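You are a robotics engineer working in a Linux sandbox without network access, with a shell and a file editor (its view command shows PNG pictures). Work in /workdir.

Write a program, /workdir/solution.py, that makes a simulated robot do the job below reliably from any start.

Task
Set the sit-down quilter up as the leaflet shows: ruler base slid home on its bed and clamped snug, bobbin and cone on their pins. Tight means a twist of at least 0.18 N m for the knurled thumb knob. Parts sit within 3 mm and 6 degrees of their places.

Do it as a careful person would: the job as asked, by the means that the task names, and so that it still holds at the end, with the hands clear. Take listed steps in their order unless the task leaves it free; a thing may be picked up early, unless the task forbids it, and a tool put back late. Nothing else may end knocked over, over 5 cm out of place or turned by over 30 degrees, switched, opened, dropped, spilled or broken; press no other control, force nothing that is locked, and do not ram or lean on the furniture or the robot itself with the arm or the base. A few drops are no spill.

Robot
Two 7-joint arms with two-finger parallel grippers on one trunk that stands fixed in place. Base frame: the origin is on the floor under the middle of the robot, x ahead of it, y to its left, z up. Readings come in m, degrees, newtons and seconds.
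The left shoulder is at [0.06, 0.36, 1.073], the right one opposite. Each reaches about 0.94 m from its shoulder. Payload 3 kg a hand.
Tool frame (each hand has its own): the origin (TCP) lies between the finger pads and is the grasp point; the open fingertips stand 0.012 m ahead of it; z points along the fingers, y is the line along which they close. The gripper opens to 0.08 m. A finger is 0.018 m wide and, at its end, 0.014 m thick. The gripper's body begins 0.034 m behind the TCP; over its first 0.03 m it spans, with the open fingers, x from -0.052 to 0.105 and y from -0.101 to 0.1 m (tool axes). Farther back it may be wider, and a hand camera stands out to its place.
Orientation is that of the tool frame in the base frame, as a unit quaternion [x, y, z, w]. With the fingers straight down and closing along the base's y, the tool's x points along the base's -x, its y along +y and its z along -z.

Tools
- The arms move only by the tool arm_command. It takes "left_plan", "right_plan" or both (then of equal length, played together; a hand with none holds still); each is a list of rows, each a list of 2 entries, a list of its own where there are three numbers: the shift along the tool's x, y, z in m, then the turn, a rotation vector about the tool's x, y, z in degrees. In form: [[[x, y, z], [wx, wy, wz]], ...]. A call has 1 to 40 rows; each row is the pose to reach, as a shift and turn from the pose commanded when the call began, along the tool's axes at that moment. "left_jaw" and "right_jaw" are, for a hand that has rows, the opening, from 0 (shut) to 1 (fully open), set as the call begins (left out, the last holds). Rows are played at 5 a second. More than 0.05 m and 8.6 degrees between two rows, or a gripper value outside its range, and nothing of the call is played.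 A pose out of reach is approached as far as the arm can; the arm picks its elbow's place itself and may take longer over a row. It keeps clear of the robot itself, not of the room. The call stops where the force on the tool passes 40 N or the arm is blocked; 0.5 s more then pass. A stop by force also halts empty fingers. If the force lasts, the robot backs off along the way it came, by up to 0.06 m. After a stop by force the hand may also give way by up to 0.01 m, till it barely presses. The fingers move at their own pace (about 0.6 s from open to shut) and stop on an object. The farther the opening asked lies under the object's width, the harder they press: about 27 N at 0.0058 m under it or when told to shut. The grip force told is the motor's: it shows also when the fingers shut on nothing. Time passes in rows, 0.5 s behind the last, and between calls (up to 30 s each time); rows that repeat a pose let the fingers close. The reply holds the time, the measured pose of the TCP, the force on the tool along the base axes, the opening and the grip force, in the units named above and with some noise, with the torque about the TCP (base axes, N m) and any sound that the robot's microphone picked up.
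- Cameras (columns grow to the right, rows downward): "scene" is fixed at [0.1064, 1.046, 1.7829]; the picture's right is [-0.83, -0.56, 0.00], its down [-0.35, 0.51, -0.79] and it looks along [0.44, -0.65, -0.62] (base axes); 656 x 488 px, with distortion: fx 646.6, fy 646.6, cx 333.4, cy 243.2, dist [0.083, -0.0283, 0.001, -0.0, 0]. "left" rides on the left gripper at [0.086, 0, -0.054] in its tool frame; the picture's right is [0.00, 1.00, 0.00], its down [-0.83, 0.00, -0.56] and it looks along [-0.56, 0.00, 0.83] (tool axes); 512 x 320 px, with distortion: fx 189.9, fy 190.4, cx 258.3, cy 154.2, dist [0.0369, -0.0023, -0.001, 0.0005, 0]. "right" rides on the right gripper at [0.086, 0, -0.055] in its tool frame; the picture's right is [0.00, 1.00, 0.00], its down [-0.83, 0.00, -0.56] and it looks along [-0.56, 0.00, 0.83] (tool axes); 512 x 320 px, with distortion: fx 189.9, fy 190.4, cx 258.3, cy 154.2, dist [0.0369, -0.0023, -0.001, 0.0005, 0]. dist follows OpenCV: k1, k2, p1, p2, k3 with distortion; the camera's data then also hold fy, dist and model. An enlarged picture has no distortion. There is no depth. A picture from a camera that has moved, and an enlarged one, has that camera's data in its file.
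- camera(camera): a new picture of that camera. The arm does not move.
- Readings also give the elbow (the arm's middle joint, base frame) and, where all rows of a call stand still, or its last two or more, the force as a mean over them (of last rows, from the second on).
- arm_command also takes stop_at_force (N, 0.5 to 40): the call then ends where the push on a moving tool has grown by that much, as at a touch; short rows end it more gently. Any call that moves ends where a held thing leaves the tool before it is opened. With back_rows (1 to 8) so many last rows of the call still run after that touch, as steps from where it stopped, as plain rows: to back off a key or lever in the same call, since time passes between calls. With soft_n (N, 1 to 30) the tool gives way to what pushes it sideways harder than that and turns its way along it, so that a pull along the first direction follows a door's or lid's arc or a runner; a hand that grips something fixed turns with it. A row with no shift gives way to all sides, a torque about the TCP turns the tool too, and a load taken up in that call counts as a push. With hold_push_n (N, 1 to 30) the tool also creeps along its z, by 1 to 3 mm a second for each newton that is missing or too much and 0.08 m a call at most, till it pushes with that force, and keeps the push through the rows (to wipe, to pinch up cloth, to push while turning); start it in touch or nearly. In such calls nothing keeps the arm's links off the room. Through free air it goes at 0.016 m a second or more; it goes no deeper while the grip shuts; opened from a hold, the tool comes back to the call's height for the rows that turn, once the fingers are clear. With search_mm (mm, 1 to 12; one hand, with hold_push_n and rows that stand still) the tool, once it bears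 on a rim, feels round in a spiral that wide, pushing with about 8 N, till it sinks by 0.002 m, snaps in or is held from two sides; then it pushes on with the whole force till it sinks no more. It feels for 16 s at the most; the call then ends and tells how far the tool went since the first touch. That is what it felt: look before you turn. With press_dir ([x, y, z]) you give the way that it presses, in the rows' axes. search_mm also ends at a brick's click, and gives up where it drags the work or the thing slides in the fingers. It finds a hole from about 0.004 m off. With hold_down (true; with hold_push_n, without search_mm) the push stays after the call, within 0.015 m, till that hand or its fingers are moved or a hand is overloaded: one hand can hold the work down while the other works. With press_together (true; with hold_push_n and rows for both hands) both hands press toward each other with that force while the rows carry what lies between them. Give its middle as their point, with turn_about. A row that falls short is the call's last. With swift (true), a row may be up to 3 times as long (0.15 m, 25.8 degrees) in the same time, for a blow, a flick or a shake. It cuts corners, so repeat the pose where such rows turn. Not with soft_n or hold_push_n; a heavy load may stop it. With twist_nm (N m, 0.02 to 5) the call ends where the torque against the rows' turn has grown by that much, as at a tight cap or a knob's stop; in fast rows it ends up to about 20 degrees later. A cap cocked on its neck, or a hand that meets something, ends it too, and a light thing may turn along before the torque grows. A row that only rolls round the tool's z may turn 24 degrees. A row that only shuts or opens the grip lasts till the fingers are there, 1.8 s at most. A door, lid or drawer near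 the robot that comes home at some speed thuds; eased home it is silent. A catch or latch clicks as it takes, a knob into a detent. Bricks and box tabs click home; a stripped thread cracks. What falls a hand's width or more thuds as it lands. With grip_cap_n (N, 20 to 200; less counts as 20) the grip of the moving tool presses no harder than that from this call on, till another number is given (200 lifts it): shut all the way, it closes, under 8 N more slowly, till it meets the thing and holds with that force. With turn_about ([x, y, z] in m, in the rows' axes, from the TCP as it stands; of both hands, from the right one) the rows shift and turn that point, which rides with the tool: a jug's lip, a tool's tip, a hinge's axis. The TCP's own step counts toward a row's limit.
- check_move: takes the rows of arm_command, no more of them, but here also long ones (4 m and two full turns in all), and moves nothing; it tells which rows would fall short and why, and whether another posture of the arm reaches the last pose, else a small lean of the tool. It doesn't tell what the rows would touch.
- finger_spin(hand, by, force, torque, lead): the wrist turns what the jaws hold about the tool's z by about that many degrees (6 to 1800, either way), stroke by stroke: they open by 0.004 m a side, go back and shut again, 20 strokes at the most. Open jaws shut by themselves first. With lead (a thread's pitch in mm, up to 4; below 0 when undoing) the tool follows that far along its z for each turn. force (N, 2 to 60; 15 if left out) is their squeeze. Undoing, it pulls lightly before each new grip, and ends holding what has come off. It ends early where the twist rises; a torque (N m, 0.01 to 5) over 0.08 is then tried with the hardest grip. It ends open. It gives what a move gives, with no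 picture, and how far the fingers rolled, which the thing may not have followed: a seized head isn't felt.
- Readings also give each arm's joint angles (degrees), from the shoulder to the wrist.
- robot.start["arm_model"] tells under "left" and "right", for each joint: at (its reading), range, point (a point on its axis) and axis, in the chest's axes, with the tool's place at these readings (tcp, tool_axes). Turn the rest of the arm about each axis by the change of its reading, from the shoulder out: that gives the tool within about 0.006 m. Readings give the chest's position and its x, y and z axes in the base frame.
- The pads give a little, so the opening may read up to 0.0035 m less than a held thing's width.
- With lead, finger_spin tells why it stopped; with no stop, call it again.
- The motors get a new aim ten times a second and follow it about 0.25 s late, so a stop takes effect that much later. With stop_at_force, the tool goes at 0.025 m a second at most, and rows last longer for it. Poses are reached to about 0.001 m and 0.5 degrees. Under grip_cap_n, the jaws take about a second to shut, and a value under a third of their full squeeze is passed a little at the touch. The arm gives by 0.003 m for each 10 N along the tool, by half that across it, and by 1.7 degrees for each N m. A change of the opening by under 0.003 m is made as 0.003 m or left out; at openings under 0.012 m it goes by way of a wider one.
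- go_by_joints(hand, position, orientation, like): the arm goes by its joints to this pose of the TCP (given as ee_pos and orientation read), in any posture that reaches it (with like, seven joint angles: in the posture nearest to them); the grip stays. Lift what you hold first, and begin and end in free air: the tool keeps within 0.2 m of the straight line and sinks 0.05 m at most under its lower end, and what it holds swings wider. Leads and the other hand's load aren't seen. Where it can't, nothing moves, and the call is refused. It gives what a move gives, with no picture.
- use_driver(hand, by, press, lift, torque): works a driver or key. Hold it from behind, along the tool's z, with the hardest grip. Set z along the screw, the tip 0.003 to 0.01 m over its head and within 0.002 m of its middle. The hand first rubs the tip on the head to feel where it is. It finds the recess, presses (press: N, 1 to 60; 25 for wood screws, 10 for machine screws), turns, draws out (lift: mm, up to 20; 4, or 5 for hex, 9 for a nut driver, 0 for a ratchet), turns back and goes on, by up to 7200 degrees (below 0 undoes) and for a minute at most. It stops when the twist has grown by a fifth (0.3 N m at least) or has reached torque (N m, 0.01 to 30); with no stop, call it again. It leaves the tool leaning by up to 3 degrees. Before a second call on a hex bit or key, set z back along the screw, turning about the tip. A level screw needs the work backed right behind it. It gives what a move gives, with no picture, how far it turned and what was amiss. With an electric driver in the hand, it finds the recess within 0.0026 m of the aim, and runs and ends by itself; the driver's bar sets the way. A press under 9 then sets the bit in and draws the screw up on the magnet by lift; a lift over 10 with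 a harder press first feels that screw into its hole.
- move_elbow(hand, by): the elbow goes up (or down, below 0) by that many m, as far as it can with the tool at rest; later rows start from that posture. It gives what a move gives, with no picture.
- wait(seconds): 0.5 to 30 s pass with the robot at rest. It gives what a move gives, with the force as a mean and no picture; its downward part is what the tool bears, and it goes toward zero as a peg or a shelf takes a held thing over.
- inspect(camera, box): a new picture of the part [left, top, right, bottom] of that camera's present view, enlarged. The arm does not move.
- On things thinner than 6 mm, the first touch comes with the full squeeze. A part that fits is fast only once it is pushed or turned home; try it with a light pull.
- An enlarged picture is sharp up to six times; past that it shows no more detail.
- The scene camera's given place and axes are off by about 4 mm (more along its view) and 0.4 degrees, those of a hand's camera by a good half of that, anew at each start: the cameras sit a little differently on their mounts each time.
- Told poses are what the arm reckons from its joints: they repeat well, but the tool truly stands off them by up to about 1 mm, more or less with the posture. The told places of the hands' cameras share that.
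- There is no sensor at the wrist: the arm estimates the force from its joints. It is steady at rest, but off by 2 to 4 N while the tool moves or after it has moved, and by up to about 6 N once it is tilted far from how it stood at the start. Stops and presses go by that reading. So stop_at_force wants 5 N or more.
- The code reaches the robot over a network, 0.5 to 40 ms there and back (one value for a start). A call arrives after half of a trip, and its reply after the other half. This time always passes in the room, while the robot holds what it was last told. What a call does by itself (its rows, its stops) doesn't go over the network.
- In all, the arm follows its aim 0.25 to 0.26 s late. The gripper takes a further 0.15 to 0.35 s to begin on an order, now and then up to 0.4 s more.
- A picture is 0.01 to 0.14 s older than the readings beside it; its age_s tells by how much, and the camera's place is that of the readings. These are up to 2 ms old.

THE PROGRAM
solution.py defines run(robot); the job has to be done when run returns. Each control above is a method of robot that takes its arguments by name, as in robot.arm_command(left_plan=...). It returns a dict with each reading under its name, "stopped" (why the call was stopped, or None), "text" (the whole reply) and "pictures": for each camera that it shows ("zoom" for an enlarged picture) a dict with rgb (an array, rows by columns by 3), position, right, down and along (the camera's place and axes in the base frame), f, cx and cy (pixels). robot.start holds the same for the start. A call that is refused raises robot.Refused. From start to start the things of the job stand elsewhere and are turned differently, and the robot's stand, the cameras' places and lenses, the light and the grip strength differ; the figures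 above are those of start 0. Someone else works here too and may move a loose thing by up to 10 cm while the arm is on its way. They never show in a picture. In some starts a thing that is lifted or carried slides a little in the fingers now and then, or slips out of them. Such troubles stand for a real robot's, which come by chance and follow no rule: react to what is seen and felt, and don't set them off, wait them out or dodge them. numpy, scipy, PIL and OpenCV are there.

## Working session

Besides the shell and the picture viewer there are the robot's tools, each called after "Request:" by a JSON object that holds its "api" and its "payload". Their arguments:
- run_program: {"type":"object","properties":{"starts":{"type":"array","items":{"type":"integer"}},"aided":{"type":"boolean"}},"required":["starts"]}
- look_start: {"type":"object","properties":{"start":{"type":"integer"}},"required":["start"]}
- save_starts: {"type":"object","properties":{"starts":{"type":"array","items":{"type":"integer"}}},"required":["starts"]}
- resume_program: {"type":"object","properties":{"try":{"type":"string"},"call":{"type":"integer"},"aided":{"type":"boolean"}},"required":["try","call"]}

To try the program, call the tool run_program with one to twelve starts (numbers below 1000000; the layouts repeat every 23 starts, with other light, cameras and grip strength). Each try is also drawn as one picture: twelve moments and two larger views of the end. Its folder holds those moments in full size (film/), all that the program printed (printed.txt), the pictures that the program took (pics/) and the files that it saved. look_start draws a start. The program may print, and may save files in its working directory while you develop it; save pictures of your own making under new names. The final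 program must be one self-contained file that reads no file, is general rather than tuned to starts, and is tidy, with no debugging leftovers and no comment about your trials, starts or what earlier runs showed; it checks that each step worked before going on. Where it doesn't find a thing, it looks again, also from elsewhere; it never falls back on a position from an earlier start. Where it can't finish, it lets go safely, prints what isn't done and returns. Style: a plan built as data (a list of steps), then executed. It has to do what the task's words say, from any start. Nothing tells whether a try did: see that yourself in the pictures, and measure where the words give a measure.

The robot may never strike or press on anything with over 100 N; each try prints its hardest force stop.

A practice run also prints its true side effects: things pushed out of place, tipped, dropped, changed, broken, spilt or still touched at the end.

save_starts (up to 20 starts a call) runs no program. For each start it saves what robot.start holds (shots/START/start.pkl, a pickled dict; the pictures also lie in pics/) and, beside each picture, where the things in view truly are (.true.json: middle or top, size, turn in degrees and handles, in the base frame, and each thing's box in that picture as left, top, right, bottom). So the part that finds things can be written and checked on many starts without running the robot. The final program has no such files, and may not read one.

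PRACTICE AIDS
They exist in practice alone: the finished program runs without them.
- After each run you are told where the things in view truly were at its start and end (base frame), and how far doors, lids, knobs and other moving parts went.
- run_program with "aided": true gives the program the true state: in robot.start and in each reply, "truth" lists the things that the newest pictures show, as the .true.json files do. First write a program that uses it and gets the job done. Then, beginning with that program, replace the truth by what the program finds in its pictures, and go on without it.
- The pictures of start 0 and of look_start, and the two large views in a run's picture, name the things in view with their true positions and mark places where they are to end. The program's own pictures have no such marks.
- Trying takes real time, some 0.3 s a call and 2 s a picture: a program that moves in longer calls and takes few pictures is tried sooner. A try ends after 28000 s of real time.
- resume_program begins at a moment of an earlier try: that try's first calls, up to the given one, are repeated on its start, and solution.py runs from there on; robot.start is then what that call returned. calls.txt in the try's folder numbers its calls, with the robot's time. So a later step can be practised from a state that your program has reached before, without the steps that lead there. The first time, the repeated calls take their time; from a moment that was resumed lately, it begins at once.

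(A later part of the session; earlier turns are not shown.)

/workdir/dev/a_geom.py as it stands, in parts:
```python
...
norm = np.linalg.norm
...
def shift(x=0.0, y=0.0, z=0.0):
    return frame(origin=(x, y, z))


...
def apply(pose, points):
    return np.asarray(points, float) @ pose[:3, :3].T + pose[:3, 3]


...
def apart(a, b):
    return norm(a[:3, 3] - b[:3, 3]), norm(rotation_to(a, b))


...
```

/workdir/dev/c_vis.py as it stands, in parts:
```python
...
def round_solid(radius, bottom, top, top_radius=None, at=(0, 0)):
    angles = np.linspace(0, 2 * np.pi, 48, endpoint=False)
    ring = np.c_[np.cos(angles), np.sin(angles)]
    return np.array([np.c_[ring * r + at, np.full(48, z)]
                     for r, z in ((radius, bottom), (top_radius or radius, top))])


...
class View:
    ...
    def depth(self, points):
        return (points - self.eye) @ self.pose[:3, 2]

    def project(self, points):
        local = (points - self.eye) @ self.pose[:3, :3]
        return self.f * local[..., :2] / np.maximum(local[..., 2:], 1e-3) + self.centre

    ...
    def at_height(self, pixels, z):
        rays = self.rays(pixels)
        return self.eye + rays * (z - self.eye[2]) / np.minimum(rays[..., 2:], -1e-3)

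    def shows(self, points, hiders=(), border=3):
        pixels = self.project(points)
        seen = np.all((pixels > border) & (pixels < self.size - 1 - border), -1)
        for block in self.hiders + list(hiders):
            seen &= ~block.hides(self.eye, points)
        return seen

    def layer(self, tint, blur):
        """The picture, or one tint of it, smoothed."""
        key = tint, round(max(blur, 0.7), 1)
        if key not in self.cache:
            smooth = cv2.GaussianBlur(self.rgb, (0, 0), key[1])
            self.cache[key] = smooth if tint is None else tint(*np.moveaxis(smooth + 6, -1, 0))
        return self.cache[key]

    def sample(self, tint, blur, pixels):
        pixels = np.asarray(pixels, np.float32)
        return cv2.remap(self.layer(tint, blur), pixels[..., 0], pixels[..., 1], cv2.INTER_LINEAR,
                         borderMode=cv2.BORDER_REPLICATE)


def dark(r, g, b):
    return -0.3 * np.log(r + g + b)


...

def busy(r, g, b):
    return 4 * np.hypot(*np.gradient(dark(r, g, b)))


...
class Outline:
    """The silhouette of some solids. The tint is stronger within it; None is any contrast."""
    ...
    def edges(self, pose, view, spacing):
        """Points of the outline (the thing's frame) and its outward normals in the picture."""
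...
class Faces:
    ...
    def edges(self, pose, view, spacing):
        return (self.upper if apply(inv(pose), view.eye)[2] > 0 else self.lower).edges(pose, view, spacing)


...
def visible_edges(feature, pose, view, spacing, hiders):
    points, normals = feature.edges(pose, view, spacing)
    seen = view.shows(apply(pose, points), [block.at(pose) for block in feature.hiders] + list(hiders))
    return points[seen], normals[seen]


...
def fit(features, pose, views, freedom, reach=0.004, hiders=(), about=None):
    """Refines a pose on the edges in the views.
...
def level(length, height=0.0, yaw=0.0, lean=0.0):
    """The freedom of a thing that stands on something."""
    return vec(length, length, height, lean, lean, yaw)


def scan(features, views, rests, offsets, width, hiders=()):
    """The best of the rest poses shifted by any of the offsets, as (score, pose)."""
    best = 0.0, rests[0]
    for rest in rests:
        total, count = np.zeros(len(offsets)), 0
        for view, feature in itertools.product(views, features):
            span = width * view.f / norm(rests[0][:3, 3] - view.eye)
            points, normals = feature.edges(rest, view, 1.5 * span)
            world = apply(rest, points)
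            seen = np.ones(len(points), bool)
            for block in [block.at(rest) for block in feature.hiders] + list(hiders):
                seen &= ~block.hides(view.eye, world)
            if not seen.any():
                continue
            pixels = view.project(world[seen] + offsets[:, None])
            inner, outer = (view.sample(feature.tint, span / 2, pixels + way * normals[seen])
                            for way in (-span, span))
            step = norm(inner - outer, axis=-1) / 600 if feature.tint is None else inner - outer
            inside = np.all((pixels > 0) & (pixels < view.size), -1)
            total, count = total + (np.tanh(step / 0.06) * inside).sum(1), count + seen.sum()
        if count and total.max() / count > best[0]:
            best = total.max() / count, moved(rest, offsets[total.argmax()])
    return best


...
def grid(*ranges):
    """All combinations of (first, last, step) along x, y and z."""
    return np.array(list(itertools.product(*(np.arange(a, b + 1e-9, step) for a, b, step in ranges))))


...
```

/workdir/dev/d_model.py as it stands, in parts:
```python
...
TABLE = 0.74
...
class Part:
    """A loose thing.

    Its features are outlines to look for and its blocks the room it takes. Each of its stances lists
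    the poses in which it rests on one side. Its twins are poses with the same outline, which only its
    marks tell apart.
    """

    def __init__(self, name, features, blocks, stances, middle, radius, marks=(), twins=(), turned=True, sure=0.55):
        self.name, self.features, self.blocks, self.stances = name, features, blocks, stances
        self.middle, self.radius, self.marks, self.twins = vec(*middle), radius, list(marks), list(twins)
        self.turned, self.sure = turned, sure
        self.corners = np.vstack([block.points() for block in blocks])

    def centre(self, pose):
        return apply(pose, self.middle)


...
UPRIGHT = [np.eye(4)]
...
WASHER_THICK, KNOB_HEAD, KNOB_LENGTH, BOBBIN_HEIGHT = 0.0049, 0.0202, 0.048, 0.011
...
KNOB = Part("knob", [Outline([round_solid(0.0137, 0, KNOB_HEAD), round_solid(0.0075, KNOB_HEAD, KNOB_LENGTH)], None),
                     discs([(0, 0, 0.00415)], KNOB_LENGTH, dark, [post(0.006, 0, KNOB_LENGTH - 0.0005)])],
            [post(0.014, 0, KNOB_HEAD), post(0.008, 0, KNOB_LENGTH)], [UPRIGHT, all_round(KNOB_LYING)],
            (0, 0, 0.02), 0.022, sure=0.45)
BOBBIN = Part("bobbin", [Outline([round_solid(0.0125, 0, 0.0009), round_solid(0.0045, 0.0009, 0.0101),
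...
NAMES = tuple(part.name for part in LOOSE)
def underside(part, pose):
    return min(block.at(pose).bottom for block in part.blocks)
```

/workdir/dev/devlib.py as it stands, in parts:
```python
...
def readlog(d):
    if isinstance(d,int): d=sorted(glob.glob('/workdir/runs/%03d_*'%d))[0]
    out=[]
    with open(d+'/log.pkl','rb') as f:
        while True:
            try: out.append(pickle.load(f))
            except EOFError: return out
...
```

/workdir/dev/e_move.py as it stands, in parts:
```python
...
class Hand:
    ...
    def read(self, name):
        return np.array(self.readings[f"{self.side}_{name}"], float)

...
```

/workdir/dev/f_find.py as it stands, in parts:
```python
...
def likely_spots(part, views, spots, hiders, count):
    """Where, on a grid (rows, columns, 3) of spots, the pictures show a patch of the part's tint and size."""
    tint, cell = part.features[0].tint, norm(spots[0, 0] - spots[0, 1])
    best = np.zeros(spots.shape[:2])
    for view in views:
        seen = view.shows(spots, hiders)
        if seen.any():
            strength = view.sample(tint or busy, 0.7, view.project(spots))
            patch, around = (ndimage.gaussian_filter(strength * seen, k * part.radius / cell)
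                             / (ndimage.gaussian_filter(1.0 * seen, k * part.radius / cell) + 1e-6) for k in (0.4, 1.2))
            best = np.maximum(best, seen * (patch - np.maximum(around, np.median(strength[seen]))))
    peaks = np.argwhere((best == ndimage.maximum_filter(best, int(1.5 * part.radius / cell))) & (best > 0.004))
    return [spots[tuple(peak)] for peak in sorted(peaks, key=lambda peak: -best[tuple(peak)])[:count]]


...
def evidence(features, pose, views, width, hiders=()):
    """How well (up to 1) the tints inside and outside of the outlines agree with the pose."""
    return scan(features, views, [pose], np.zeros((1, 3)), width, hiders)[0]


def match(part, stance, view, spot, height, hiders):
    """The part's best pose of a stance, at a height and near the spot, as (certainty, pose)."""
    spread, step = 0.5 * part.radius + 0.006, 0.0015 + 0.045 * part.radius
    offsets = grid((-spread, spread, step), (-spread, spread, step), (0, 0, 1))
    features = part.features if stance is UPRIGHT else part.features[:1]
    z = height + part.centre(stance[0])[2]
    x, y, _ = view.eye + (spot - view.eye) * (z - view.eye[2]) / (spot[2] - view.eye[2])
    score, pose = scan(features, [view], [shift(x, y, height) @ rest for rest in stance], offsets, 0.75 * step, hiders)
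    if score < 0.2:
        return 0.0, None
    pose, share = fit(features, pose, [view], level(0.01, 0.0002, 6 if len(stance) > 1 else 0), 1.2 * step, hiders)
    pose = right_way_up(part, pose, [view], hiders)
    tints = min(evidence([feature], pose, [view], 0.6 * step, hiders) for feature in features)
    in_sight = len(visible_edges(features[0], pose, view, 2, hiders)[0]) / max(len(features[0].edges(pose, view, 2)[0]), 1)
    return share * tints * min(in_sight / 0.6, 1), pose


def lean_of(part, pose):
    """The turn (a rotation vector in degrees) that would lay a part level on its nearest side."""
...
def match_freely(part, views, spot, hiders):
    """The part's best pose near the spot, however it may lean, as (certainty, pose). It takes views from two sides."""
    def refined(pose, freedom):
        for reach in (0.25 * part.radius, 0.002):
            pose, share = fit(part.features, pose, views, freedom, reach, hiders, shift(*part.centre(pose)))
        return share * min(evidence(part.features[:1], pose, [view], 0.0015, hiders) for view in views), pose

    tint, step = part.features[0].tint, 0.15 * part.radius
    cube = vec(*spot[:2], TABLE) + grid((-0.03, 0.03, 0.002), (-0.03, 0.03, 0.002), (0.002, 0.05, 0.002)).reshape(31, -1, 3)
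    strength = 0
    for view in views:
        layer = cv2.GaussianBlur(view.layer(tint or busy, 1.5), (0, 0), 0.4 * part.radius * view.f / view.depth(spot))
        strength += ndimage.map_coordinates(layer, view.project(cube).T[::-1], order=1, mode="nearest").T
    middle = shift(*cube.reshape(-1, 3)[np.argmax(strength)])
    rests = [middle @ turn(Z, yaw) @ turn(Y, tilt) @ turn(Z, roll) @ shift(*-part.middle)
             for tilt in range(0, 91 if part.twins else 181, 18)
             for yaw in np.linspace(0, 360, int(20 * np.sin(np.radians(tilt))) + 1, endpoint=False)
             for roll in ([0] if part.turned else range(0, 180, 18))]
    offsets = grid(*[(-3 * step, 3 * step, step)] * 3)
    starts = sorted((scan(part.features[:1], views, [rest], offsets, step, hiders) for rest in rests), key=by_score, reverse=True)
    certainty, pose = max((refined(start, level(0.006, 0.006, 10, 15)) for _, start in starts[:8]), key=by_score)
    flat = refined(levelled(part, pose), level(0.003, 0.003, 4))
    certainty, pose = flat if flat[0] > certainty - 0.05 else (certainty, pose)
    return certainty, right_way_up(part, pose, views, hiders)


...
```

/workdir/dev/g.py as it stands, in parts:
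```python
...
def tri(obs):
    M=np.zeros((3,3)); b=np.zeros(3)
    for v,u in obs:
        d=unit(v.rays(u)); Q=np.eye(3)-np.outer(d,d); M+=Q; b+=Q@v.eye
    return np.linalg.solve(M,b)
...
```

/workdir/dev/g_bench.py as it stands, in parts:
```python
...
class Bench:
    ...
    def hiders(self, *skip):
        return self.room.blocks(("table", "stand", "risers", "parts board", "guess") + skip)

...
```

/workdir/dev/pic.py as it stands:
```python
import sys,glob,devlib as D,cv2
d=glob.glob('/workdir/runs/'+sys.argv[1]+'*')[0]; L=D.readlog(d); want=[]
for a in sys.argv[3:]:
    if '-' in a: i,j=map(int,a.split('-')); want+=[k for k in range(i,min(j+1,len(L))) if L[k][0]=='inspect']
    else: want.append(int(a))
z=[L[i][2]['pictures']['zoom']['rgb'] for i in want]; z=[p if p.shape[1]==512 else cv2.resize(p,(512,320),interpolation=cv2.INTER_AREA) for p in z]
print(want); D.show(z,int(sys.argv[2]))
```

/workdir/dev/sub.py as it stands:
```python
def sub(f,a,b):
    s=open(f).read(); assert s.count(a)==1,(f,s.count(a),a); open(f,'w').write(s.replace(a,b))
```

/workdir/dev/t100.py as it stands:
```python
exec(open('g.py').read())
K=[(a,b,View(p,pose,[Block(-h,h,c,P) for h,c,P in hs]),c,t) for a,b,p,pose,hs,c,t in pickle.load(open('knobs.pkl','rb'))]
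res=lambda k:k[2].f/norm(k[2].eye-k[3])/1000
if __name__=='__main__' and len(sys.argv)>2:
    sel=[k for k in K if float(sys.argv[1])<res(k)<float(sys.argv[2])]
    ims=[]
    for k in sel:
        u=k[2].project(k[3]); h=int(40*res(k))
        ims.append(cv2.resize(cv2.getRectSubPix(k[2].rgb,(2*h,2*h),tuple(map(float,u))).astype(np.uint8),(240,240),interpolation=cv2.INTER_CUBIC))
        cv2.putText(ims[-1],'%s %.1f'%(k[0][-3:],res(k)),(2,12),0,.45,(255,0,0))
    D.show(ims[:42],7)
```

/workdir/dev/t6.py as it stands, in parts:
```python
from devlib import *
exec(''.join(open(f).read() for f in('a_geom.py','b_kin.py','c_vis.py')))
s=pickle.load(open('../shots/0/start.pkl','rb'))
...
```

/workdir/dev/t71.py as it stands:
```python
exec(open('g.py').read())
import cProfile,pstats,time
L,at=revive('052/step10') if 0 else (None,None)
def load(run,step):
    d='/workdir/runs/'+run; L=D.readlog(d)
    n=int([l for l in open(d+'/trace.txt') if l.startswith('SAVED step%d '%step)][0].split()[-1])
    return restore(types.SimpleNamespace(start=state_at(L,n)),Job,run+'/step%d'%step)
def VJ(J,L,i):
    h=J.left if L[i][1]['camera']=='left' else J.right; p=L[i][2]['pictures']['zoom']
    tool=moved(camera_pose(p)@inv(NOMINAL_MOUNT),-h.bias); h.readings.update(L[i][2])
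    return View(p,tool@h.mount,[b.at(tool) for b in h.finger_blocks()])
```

View /workdir/pics/a.png

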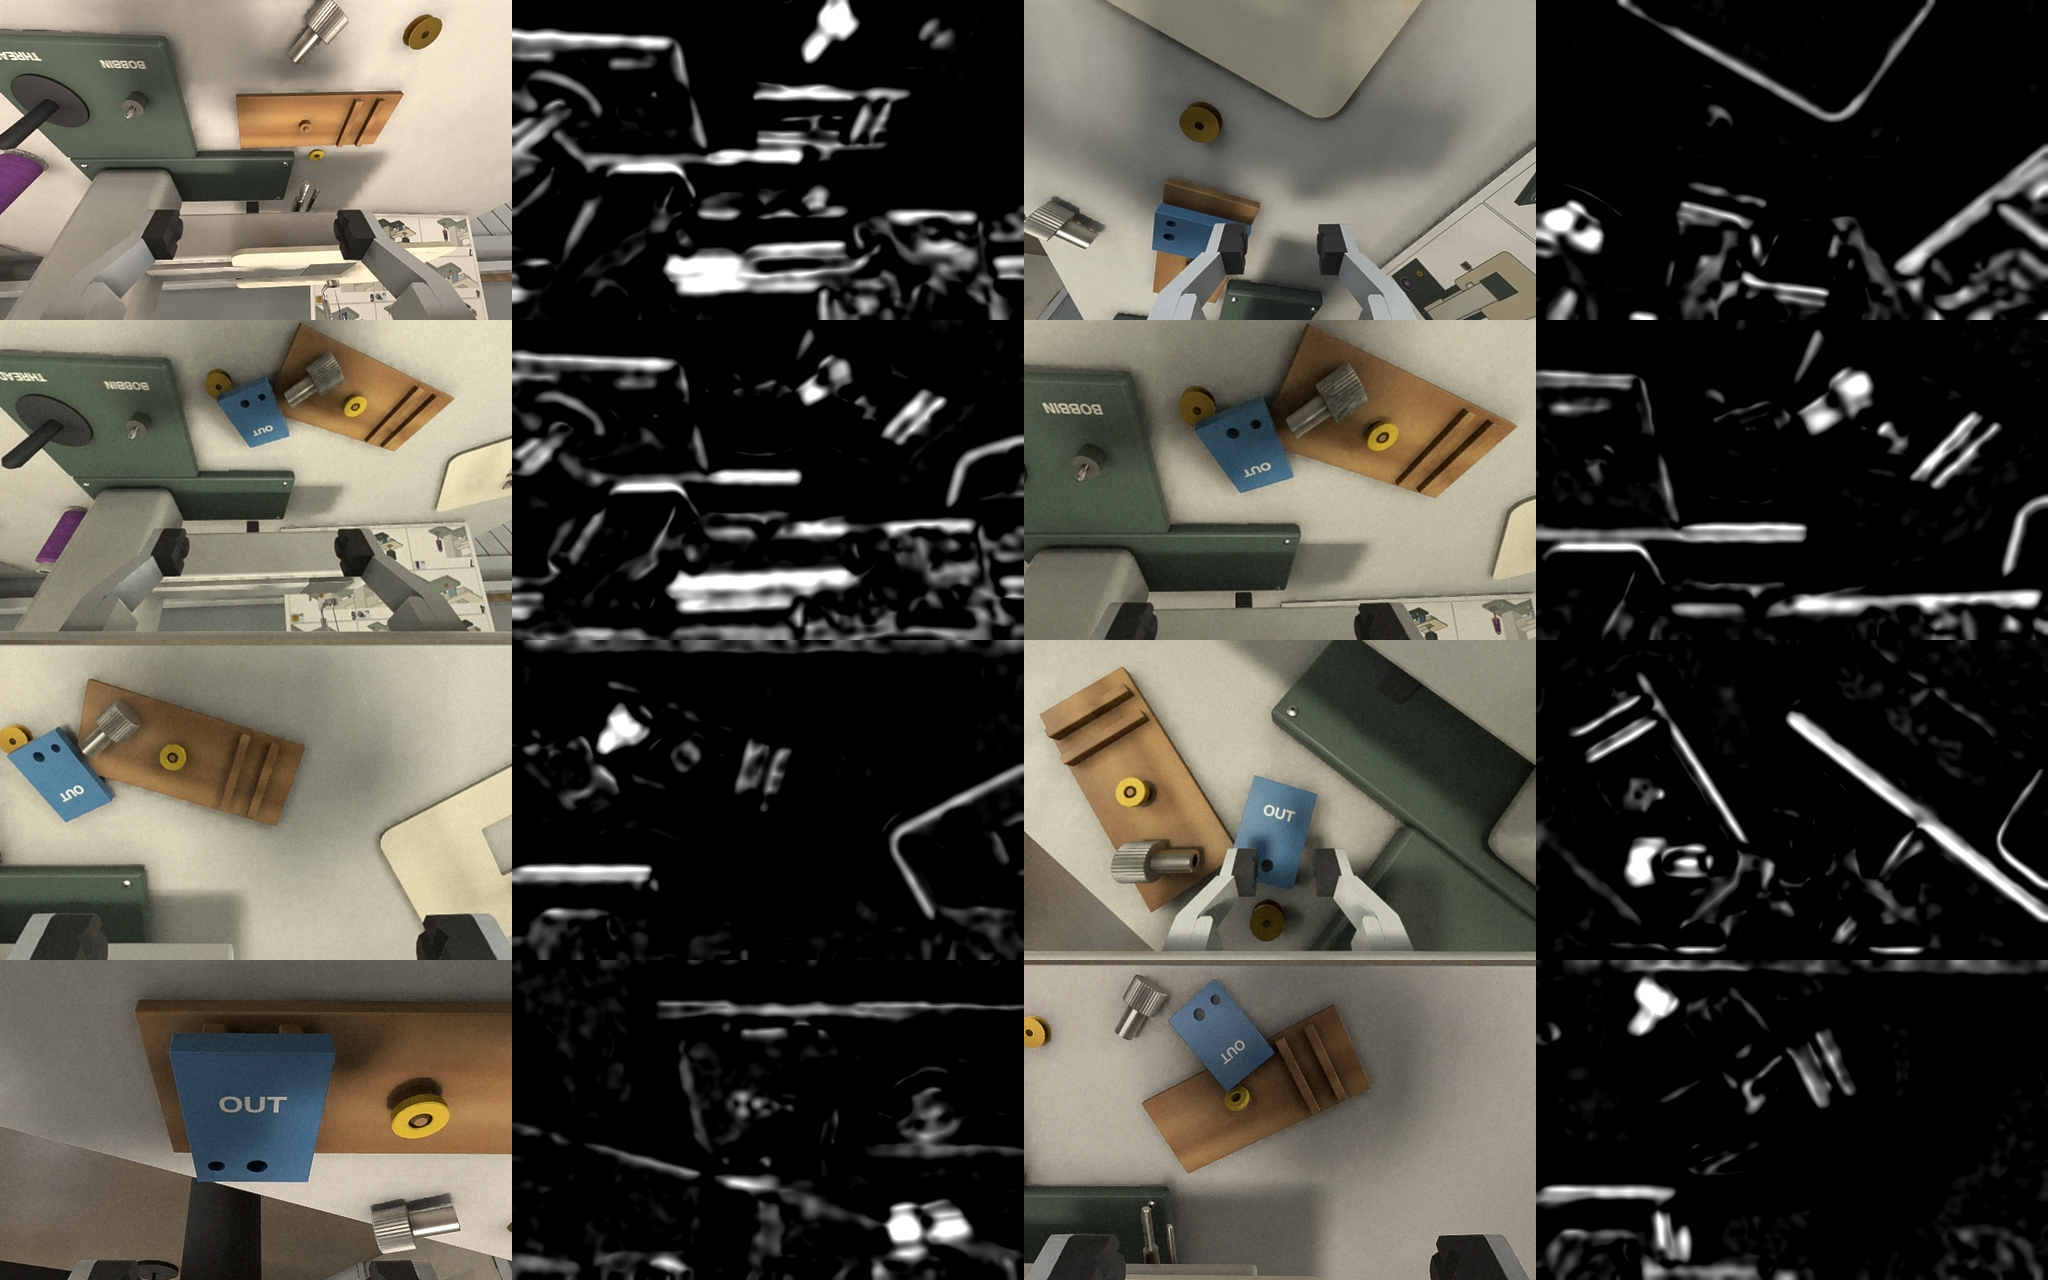

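```bash
cd /workdir/dev && cat > t102.py <<'E'
exec(open('t71.py').read())
exec(open('t100.py').read().split("if __name__")[0].split('\n',1)[1])
def ribbed(v,g0=0.015,op=0.008,s=5,kind=0,depth=None):
    dy,dx=np.gradient(np.log(v.rgb.sum(-1)+18)); u=(dx+1j*dy)/(np.hypot(dx,dy)+g0)
    m=(np.abs(ndimage.gaussian_filter(u*u,s)) if kind==0 else ndimage.gaussian_filter(np.abs(u)**2,s))-np.abs(ndimage.gaussian_filter(u,s))
    n=op if op>1 else int(op*v.f/depth)|1
    return cv2.morphologyEx(m.astype(np.float32),cv2.MORPH_OPEN,cv2.getStructuringElement(cv2.MORPH_ELLIPSE,(n,n)))
JS={}
def ranks(k,variants):
    J=JS.get(k[0]) or JS.setdefault(k[0],load(k[0],1)); v=k[2]; out=[]
    xs, ys = np.meshgrid(np.arange(-0.26, 0.17, 0.004), np.arange(-0.6, 0.44, 0.004))
    spots = apply(J.machine, np.stack([xs, ys, 0 * xs + 0.026], -1))
    tr=v.at_height(v.project(k[3]),spots[0,0,2])
    for var in variants:
        v.cache={}
        if var: v.cache[busy,0.7]=ribbed(v,depth=v.depth(k[3]),**var)
        l=likely_spots(KNOB,[v],spots,J.hiders(*NAMES[1:]),12)
        out.append(next((i for i,s in enumerate(l) if norm(s-tr)<0.022),12))
    return out
VAR=[None,dict(op=3),dict(op=9),dict(op=15),dict(op=3,s=3),dict(op=9,s=3),dict(op=13,s=3),dict(op=9,s=3,kind=1),dict(op=9,s=3,g0=0.025),dict(op=7,s=2.2),dict(op=7,s=2.2,kind=1)]
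for lo,hi in ((0,0.7),(0.7,1.4),(1.4,3.3)):
    R=np.array([ranks(k,VAR) for k in K if lo<res(k)<hi])
    print(lo,hi,len(R)); print(' first',(R==0).sum(0),'\n top3 ',(R<3).sum(0),'\n top5 ',(R<5).sum(0))
E
python3 t102.py
```

```text
0 0.7 29
 first [ 0  0  0  0  0  3  1 10  3  2  6] 
 top3  [ 6  4  6  2  5  6  5 17  7  4 16] 
 top5  [ 8 11 11 10  7  8  7 23  9  9 20]
0.7 1.4 27
 first [ 3 18 20 20 19 18 20 24 18 18 22] 
 top3  [ 9 20 23 23 19 19 20 27 19 18 25] 
 top5  [13 23 25 24 20 21 21 27 21 21 26]
1.4 3.3 22
 first [ 8 17 18 17 17 17 18 19 17 17 19] 
 top3  [16 19 19 18 18 18 18 22 18 18 21] 
 top5  [17 19 19 20 18 18 18 22 18 18 21]
```

```bash
cd /workdir/dev && cat > /tmp/e.py <<'E'
s=open('t102.py').read()
import re
s=re.sub(r"VAR=.*","VAR=[dict(op=o,s=s,kind=1,g0=g) for g in (0.008,0.015,0.03) for s in (2.2,3,4) for o in (7,9,13)]",s)
open('t103.py','w').write(s)
E
python3 /tmp/e.py; python3 t103.py
```

```text
0 0.7 29
 first [ 5  4  4  9  8 11  9 10 13  6  4  5 10 10 10  9 10 14  6  4  4  7  9 10 10 10 10] 
 top3  [15 15 13 15 15 17 19 20 20 16 17 14 17 17 18 21 21 21 15 17 14 18 17 17 20 21 20] 
 top5  [21 20 17 22 22 22 22 23 23 20 21 17 22 23 23 24 24 25 20 22 21 21 24 25 24 23 25]
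0.7 1.4 27
 first [21 23 21 22 22 23 23 23 24 22 23 23 23 24 23 23 23 24 21 24 22 24 24 22 24 24 24] 
 top3  [25 25 25 27 27 27 27 27 27 25 25 24 27 27 27 27 27 27 25 24 24 26 26 25 27 27 27] 
 top5  [26 26 26 27 27 27 27 27 27 26 26 26 27 27 27 27 27 27 26 24 24 27 27 27 27 27 27]
1.4 3.3 22
 first [19 20 19 20 21 21 21 21 21 19 19 19 19 19 21 20 20 21 18 18 18 18 18 18 19 19 19] 
 top3  [21 21 21 21 21 21 22 22 22 21 21 21 22 22 22 22 22 22 21 20 20 22 22 22 22 22 22] 
 top5  [21 21 21 21 21 21 22 22 22 21 21 21 22 22 22 22 22 22 22 21 21 22 22 22 22 22 22]
```

```bash
cd /workdir/dev && cat > /tmp/e.py <<'E'
from sub import sub
sub('c_vis.py','''        if key not in self.cache:
            smooth = cv2.GaussianBlur(self.rgb, (0, 0), key[1])
            self.cache[key] = smooth if tint is None else tint(*np.moveaxis(smooth + 6, -1, 0))
''','''        if key not in self.cache:
            smooth = cv2.GaussianBlur(busy(self.rgb) if tint is busy else self.rgb, (0, 0), key[1])
            self.cache[key] = smooth if tint in (None, busy) else tint(*np.moveaxis(smooth + 6, -1, 0))
''')
sub('c_vis.py','''def busy(r, g, b):
    return 4 * np.hypot(*np.gradient(dark(r, g, b)))
''','''def busy(rgb):
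    """Strong on a patch of fine detail, such as knurling; weak on shadows and on single edges."""
    down, right = np.gradient(np.log(rgb.sum(-1) + 18))
    slope = (right + 1j * down) / (np.hypot(right, down) + 0.015)
    detail = ndimage.gaussian_filter(np.abs(slope) ** 2, 4) - np.abs(ndimage.gaussian_filter(slope, 4))
    return cv2.morphologyEx(detail.astype(np.float32), cv2.MORPH_OPEN, cv2.getStructuringElement(cv2.MORPH_ELLIPSE, (11, 11)))
''')
E
PYTHONPATH=. python3 /tmp/e.py
cat > t104.py <<'E'
exec(open('t71.py').read())
exec(open('t100.py').read().split("if __name__")[0].split('\n',1)[1])
JS={}
rng=np.random.default_rng(0)
HEAD=Outline(KNOB.features[0].solids[:1],busy); BOTH=Outline(KNOB.features[0].solids,busy)
def match2(part, stance, view, spot, height, hiders, cue):
    spread, step = 0.5 * part.radius + 0.006, 0.0015 + 0.045 * part.radius
    offsets = grid((-spread, spread, step), (-spread, spread, step), (0, 0, 1))
    features = part.features if stance is UPRIGHT else part.features[:1]
    z = height + part.centre(stance[0])[2]
    x, y, _ = view.eye + (spot - view.eye) * (z - view.eye[2]) / (spot[2] - view.eye[2])
    score, pose = scan(features+cue, [view], [shift(x, y, height) @ rest for rest in stance], offsets, 0.75 * step, hiders)
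    pose, share = fit(features, pose, [view], level(0.01, 0.0002, 6 if len(stance) > 1 else 0), 1.2 * step, hiders)
    tints = min(evidence([feature], pose, [view], 0.6 * step, hiders) for feature in features)
    return pose, np.array([score, share, tints, evidence([HEAD],pose,[view],0.004,hiders), evidence([BOTH],pose,[view],0.004,hiders), view.sample(busy,2,view.project(apply(pose,0.01*Z))[None,None])[0,0]])
ims=[]
for k in K:
    if not 1.4<res(k)<3.3 and not (res(k)>3.3 and rng.random()<0.2): continue
    J=JS.get(k[0]) or JS.setdefault(k[0],load(k[0],1)); v=k[2]; v.cache={}; hid=J.hiders(*NAMES[1:])
    if not v.shows(k[3],(),45): continue
    spot=k[3]+np.r_[rng.uniform(-.008,.008,2),0]; h=max(k[3][2]-0.0145,TABLE)
    s=''
    for cue in ([],[HEAD],[BOTH]):
        pose,sc=match2(KNOB,KNOB.stances[1],v,spot,h,hid,cue)
        s+=' | %4.1f %s'%(norm(apply(pose,0.0245*Z)-k[3])*1000,' '.join('%3d'%(x*100) for x in sc))
    print(k[0][-9:],'%4d %.1f'%(k[1],res(k)),k[4]['tilt'],s)
    v.cache={}
E
python3 t104.py
```

```text
53_start0  347 4.2 91  |  2.3  79  47  73  37  48  32 |  2.3  73  47  73  37  48  32 |  1.0  66  73  69  87  82  27
53_start4  429 3.9 91  |  1.9  84  64  86  99  60  27 |  1.5  86  70  85  99  59  27 |  1.5  63  70  85  99  59  27
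53_start4  433 4.2 91  |  2.8  81  47  77  56  60  41 |  2.8  78  47  77  56  60  41 |  1.1  73  73  74  95  87  21
53_start9  396 3.9 91  |  6.0  73  38  67  49  42   9 |  1.2  67  74  75  95  78  27 |  1.2  66  74  75  95  78  27
4_start23  174 1.4 91  |  7.0  95  80  93  69  61  74 |  7.1  89  77  89  91  76  72 |  3.3  81  56  76  67  88  34
4_start23  216 1.9 91  |  0.9  95  95  95  39  55  82 | 10.2  84  58  84  88  50  78 |  2.9  81  61  78  61  86  23
4_start23  218 1.7 91  |  4.2  91  75  93  68  50  82 |  4.2  77  59  86  65  54  82 |  4.2  72  59  86  65  54  82
4_start23  403 2.3 91  |  4.4  69  57  69  54  12  49 |  1.4  64  74  86  42   0  44 |  7.9  55  47  64  67  49  49
4_start24   44 2.4 91  |  2.5  69  52  60  95  68  72 |  2.5  75  52  60  95  68  72 |  2.5  64  52  60  95  68  72
4_start24   58 1.8 91  |  1.3  80  89  85  87  69  52 |  1.3  80  89  85  87  69  52 |  1.1  68  60  77  91  76  51
4_start24   77 2.4 91  |  0.7  84  78  73  98  93  50 |  0.7  81  78  73  98  93  50 |  0.7  79  78  73  98  93  50
4_start26  139 1.5 95  |  0.9  74  80  72  99  99  76 |  0.9  77  80  72  99  99  76 |  0.9  78  80  72  99  99  76
4_start26  140 2.1 95  |  0.9  75  66  71  95  96  77 |  0.9  76  66  71  95  96  77 |  0.9  77  66  71  95  96  77
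4_start28   56 2.3 91  |  1.7  72  89  71  99  93  52 |  1.7  78  89  71  99  93  52 |  1.7  76  90  71  99  93  52
4_start30  419 3.9 91  |  1.0  85  59  82  98  82  39 |  1.0  81  59  82  98  82  39 |  1.0  75  59  82  98  82  39
4_start30  454 1.5 180  |  7.2  85  48  77  66  91  46 |  7.2  77  48  77  66  91  46 |  7.2  88  48  77  66  91  46
4_start30  455 2.6 180  |  5.9  87  40  79  66  95  35 |  6.2  74  46  79  71  98  33 |  6.2  83  46  79  71  98  33
4_start30  506 3.9 91  |  0.9  78  55  78  97  71  21 |  2.8  79  56  77  98  74  14 |  2.8  74  56  77  98  74  14
4_start32  371 4.5 91  |  1.2  91  58  81  91  91  13 |  1.6  93  50  83  91  88  13 |  1.6  93  50  83  91  88  13
4_start32  430 3.9 91  |  6.3  71  45  66  64  16  17 |  5.6  69  51  64  97  37  20 |  1.2  63  33  63  99  69  16
6_start26  107 4.0 91  |  1.2  64  68  63  42  74  14 | 23.3  66  45  62  78  79  17 | 23.3  66  45  62  78  79  17
0_start95  106 4.0 91  |  6.2  65  46  63  37  72  31 | 20.8  64  46  54  74  75  11 |  1.1  66  65  61  50  73  16
2_start40   59 2.1 90  |  4.6  68  47  63  70  87  58 |  1.7  67  83  66  84  99  62 |  1.7  76  83  66  84  99  62
2_start40  356 3.1 90  | 14.5  56  44  48   0   0  -5 |  2.0  71  58  51  99  61  28 |  1.5  58  65  50  99  63  34
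2_start40  361 3.0 90  |  0.8  78  73  81  99  87  49 |  0.8  87  73  81  99  87  49 |  0.8  84  73  81  99  87  49
2_start40  458 2.9 90  |  0.9  54  75  51  99  90  50 |  2.0  65  47  48  99  82  51 |  0.9  63  76  51  99  90  50
2_start40  463 2.6 90  |  0.9  74  81  74  99  99  44 |  0.9  82  80  74  99  99  44 |  2.0  81  67  76  99  99  55
```

```bash
cd /workdir/dev && cat > /tmp/e.py <<'E'
from sub import sub
sub('c_vis.py','''    return cv2.morphologyEx(detail.astype(np.float32), cv2.MORPH_OPEN, cv2.getStructuringElement(cv2.MORPH_ELLIPSE, (11, 11)))
''','''    disc = cv2.getStructuringElement(cv2.MORPH_ELLIPSE, (11, 11))
    return cv2.morphologyEx(np.float32(detail / 4), cv2.MORPH_OPEN, disc)
''')
sub('c_vis.py','''            span = width * view.f / norm(rests[0][:3, 3] - view.eye)
''','''            span = (0.005 if feature.tint is busy else width) * view.f / norm(rests[0][:3, 3] - view.eye)
''')
sub('d_model.py','''    the poses in which it rests on one side. Its twins are poses with the same outline, which only its
    marks tell apart.
    """

    def __init__(self, name, features, blocks, stances, middle, radius, marks=(), twins=(), turned=True, sure=0.55):
''','''    the poses in which it rests on one side. Its twins are poses with the same outline, which only its
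    marks tell apart. A part without a tint of its own has a cue instead, by which it is recognised.
    """

    def __init__(self, name, features, blocks, stances, middle, radius, marks=(), twins=(), turned=True, cue=None):
''')
sub('d_model.py','''        self.turned, self.sure = turned, sure
''','''        self.turned, self.cue = turned, cue or features[0]
        self.looks, self.sure = (features[:1] + [cue], 0.4) if cue else (features[:1], 0.55)
''')
sub('d_model.py','''(0, 0, 0.02), 0.022, sure=0.45)''','''(0, 0, 0.02), 0.022, cue=Outline([round_solid(0.0137, 0, KNOB_HEAD)], busy))''')
sub('f_find.py','''    tint, cell = part.features[0].tint, norm''','''    tint, cell = part.cue.tint, norm''')
sub('f_find.py','view.sample(tint or busy, 0.7','view.sample(tint, 0.7')
sub('f_find.py','''    features = part.features if stance is UPRIGHT else part.features[:1]
''','''    details = part.features[1:] if stance is UPRIGHT else []
''')
sub('f_find.py','''    score, pose = scan(features, [view], [shift(x, y, height) @ rest for rest in stance], offsets, 0.75 * step, hiders)
''','''    rests = [shift(x, y, height) @ rest for rest in stance]
    score, pose = scan(part.looks + details, [view], rests, offsets, 0.75 * step, hiders)
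''')
sub('f_find.py','''    pose, share = fit(features, pose, [view], level(0.01, 0.0002, 6 if len(stance) > 1 else 0), 1.2 * step, hiders)
''','''    outline, freedom = part.features[0], level(0.01, 0.0002, 6 if len(stance) > 1 else 0)
    pose, share = fit([outline] + details, pose, [view], freedom, 1.2 * step, hiders)
''')
sub('f_find.py','''for feature in features)
    in_sight = len(visible_edges(features[0], pose, view, 2, hiders)[0]) / max(len(features[0].edges(pose, view, 2)[0]), 1)
''','''for feature in [part.cue] + details)
    in_sight = len(visible_edges(outline, pose, view, 2, hiders)[0]) / max(len(outline.edges(pose, view, 2)[0]), 1)
''')
sub('f_find.py','evidence(part.features[:1], pose, [view], 0.0015','evidence([part.cue], pose, [view], 0.0015')
sub('f_find.py','tint, step = part.features[0].tint,','tint, step = part.cue.tint,')
sub('f_find.py','view.layer(tint or busy, 1.5)','view.layer(tint, 1.5)')
sub('f_find.py','''    starts = sorted((scan(part.features[:1], views, [rest], offsets, step, hiders) for rest in rests), key=by_score, reverse=True)
''','''    starts = sorted((scan(part.looks, views, [rest], offsets, step, hiders) for rest in rests), key=by_score, reverse=True)
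''')
E
PYTHONPATH=. python3 /tmp/e.py
cat > t105.py <<'E'
exec(open('t71.py').read())
import re
for d in sorted(glob.glob('/workdir/runs/06[12]_*')):
    run=d.split('/')[-1]; lines=open(d+'/trace.txt').read().split('\n')
    ex=[i for i,l in enumerate(lines) if 'examined knob' in l]
    if not ex: continue
    L=D.readlog(d); J=load(run,1); done=[]; ims=[]
    for i in ex:
        n=max(int(m.group(1)) for l in lines[:i] for m in [re.match(r'\[(\d+)\]',l)] if m)
        ins=[k for k in range(max(n-40,0),min(n+2,len(L))) if L[k][0]=='inspect'][-2:]
        vs=[VJ(J,L,k) for k in ins]; p=tri([(v,v.size/2) for v in vs])
        if any(norm(p-q)<0.004 for q in done): continue
        done.append(p); t=time.time()
        c,pose=match_freely(KNOB,vs,p,J.hiders(*NAMES[1:]))
        print(run,ins,lines[i].strip()[14:],'->',round(c,2),KNOB.centre(pose).round(3),round(norm(lean_of(KNOB,pose))),round(underside(KNOB,pose)-TABLE,4),round(time.time()-t,1))
E
python3 t105.py; grep -h "knurled" ../runs/061_start1[3-7]/printed.txt 2>/dev/null | head -3
```

```text
061_start13 [364, 368] 0.45 [0.61  0.078 0.754] 0 -0.0001 -> 0.73 [0.61  0.078 0.754] 2 -0.0002 4.4
061_start14 [335, 339] 0.49 [0.556 0.149 0.754] 0 -0.0002 -> 0.67 [0.556 0.149 0.754] 0 -0.0002 4.2
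061_start17 [374, 381] 0.53 [ 0.613 -0.076  0.76 ] 0 0.006 -> 0.39 [ 0.613 -0.076  0.76 ] 0 0.0059 4.2
062_start19 [400, 409] 0.29 [0.98  0.364 0.766] 41 0.0 -> 0.25 [0.983 0.369 0.763] 36 -0.0014 4.7
062_start19 [441, 445] 0.23 [ 0.628 -0.091  0.764] 33 0.0 -> 0.22 [ 0.629 -0.096  0.756] 0 0.0019 4.5
062_start19 [479, 483] 0.14 [0.734 0.116 0.783] 34 0.0204 -> 0.08 [0.754 0.101 0.798] 0 0.0303 4.6
062_start19 [516, 521] 0.27 [0.976 0.328 0.768] 36 0.0053 -> 0.22 [0.977 0.32  0.759] 33 -0.0027 4.4
062_start19 [541, 545] 0.16 [ 0.624 -0.26   0.79 ] 34 0.0253 -> 0.28 [ 0.658 -0.303  0.729] 25 -0.0401 4.1Traceback (most recent call last):
  File "/workdir/dev/t105.py", line 14, in <module>
    c,pose=match_freely(KNOB,vs,p,J.hiders(*NAMES[1:]))
           ~~~~~~~~~~~~^^^^^^^^^^^^^^^^^^^^^^^^^^^^^^^^
  File "<string>", line 1259, in match_freely
cv2.error: std::bad_alloc
```

```bash
cd /workdir/dev && cat > /tmp/e.py <<'E'
from sub import sub
sub('t105.py',"p=tri([(v,v.size/2) for v in vs])","p=np.array(lines[i].split('[')[1].split(']')[0].split(),float)\n        if min(v.depth(p) for v in vs)<0.08: continue")
sub('t105.py',"for d in sorted(glob.glob('/workdir/runs/06[12]_*')):","for d in sorted(glob.glob('/workdir/runs/'+sys.argv[1])):")
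E
PYTHONPATH=. python3 /tmp/e.py; python3 t105.py '062*' | tail -n +6;  python3 pic.py 061_start17 3 374 381
```

```text
062_start19 [568, 572] 0.3 [ 0.63  -0.102  0.754] 0 0.0 -> 0.28 [ 0.631 -0.114  0.753] 31 -0.0082 4.0
062_start19 [584, 585] 0.28 [ 0.857 -0.221  0.772] 0 0.0177 -> 0.0 [ 0.827 -0.251  0.742] 0 -0.018 1.4
062_start19 [616, 620] 0.27 [0.982 0.317 0.763] 35 0.0 -> 0.0 [1.002 0.346 0.741] 0 -0.0126 2.9
062_start19 [667, 672] 0.3 [0.982 0.327 0.76 ] 36 -0.0072 -> 0.0 [0.985 0.354 0.768] 0 0.0137 4.1
062_start19 [725, 730] 0.27 [ 0.778 -0.202  0.763] 0 0.0092 -> 0.37 [ 0.786 -0.229  0.733] 12 -0.025 4.1
062_start19 [777, 784] 0.29 [0.969 0.361 0.761] 27 -0.0072 -> 0.26 [0.988 0.371 0.779] 3 0.0239 5.2
062_start19 [855, 859] 0.14 [0.731 0.118 0.786] 36 0.0231 -> 0.03 [0.756 0.089 0.786] 0 0.0181 4.9
062_start19 [927, 931] 0.23 [ 0.629 -0.097  0.761] 14 -0.008 -> 0.4 [ 0.639 -0.105  0.748] 39 -0.0157 4.1
062_start40 [64, 72] 0.38 [0.908 0.011 0.754] 0 -0.0003 -> 0.0 [0.892 0.049 0.782] 0 0.0138 4.2
062_start40 [95, 101] 0.24 [0.901 0.232 0.766] 41 0.0 -> 0.3 [0.91  0.233 0.764] 34 0.0016 5.0
062_start40 [118, 122] 0.32 [0.573 0.045 0.762] 0 0.008 -> 0.19 [0.576 0.055 0.753] 28 -0.0157 4.6
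062_start40 [134, 135] 0.37 [ 0.827 -0.319  0.772] 0 0.0177 -> 0.0 [ 0.821 -0.323  0.762] 0 0.002 1.5
062_start40 [210, 216] 0.28 [0.893 0.235 0.773] 17 0.0035 -> 0.36 [0.91  0.237 0.764] 39 -0.0002 5.1
062_start40 [225, 226] 0.29 [ 0.81  -0.088  0.772] 0 0.0177 -> 0.0 [ 0.78  -0.058  0.79 ] 0 0.03 1.5
062_start40 [298, 302] 0.6 [0.575 0.042 0.754] 0 0.0 -> 0.18 [0.576 0.047 0.751] 38 -0.012 4.5
062_start40 [332, 338] 0.31 [0.906 0.231 0.782] 17 0.0183 -> 0.29 [0.91  0.234 0.764] 33 -0.0002 5.0
062_start40 [356, 361] 0.15 [ 0.629 -0.403  0.801] 39 0.0366 -> 0.73 [ 0.643 -0.427  0.754] 2 -0.0001 5.1
062_start40 [380, 386] 0.34 [0.911 0.232 0.764] 37 0.0 -> 0.3 [0.91  0.234 0.766] 38 0.0015 5.0
062_start40 [458, 463] 0.14 [ 0.633 -0.402  0.784] 0 0.0305 -> 0.65 [ 0.643 -0.426  0.753] 0 -0.0014 4.4
062_start40 [569, 575] 0.32 [0.902 0.232 0.784] 11 0.0151 -> 0.24 [0.908 0.233 0.768] 34 0.0041 5.0
062_start40 [637, 646] 0.05 [ 0.803 -0.377  0.788] 0 0.0342 -> 0.29 [ 0.822 -0.366  0.745] 38 -0.0193 4.1
[374, 381]
```

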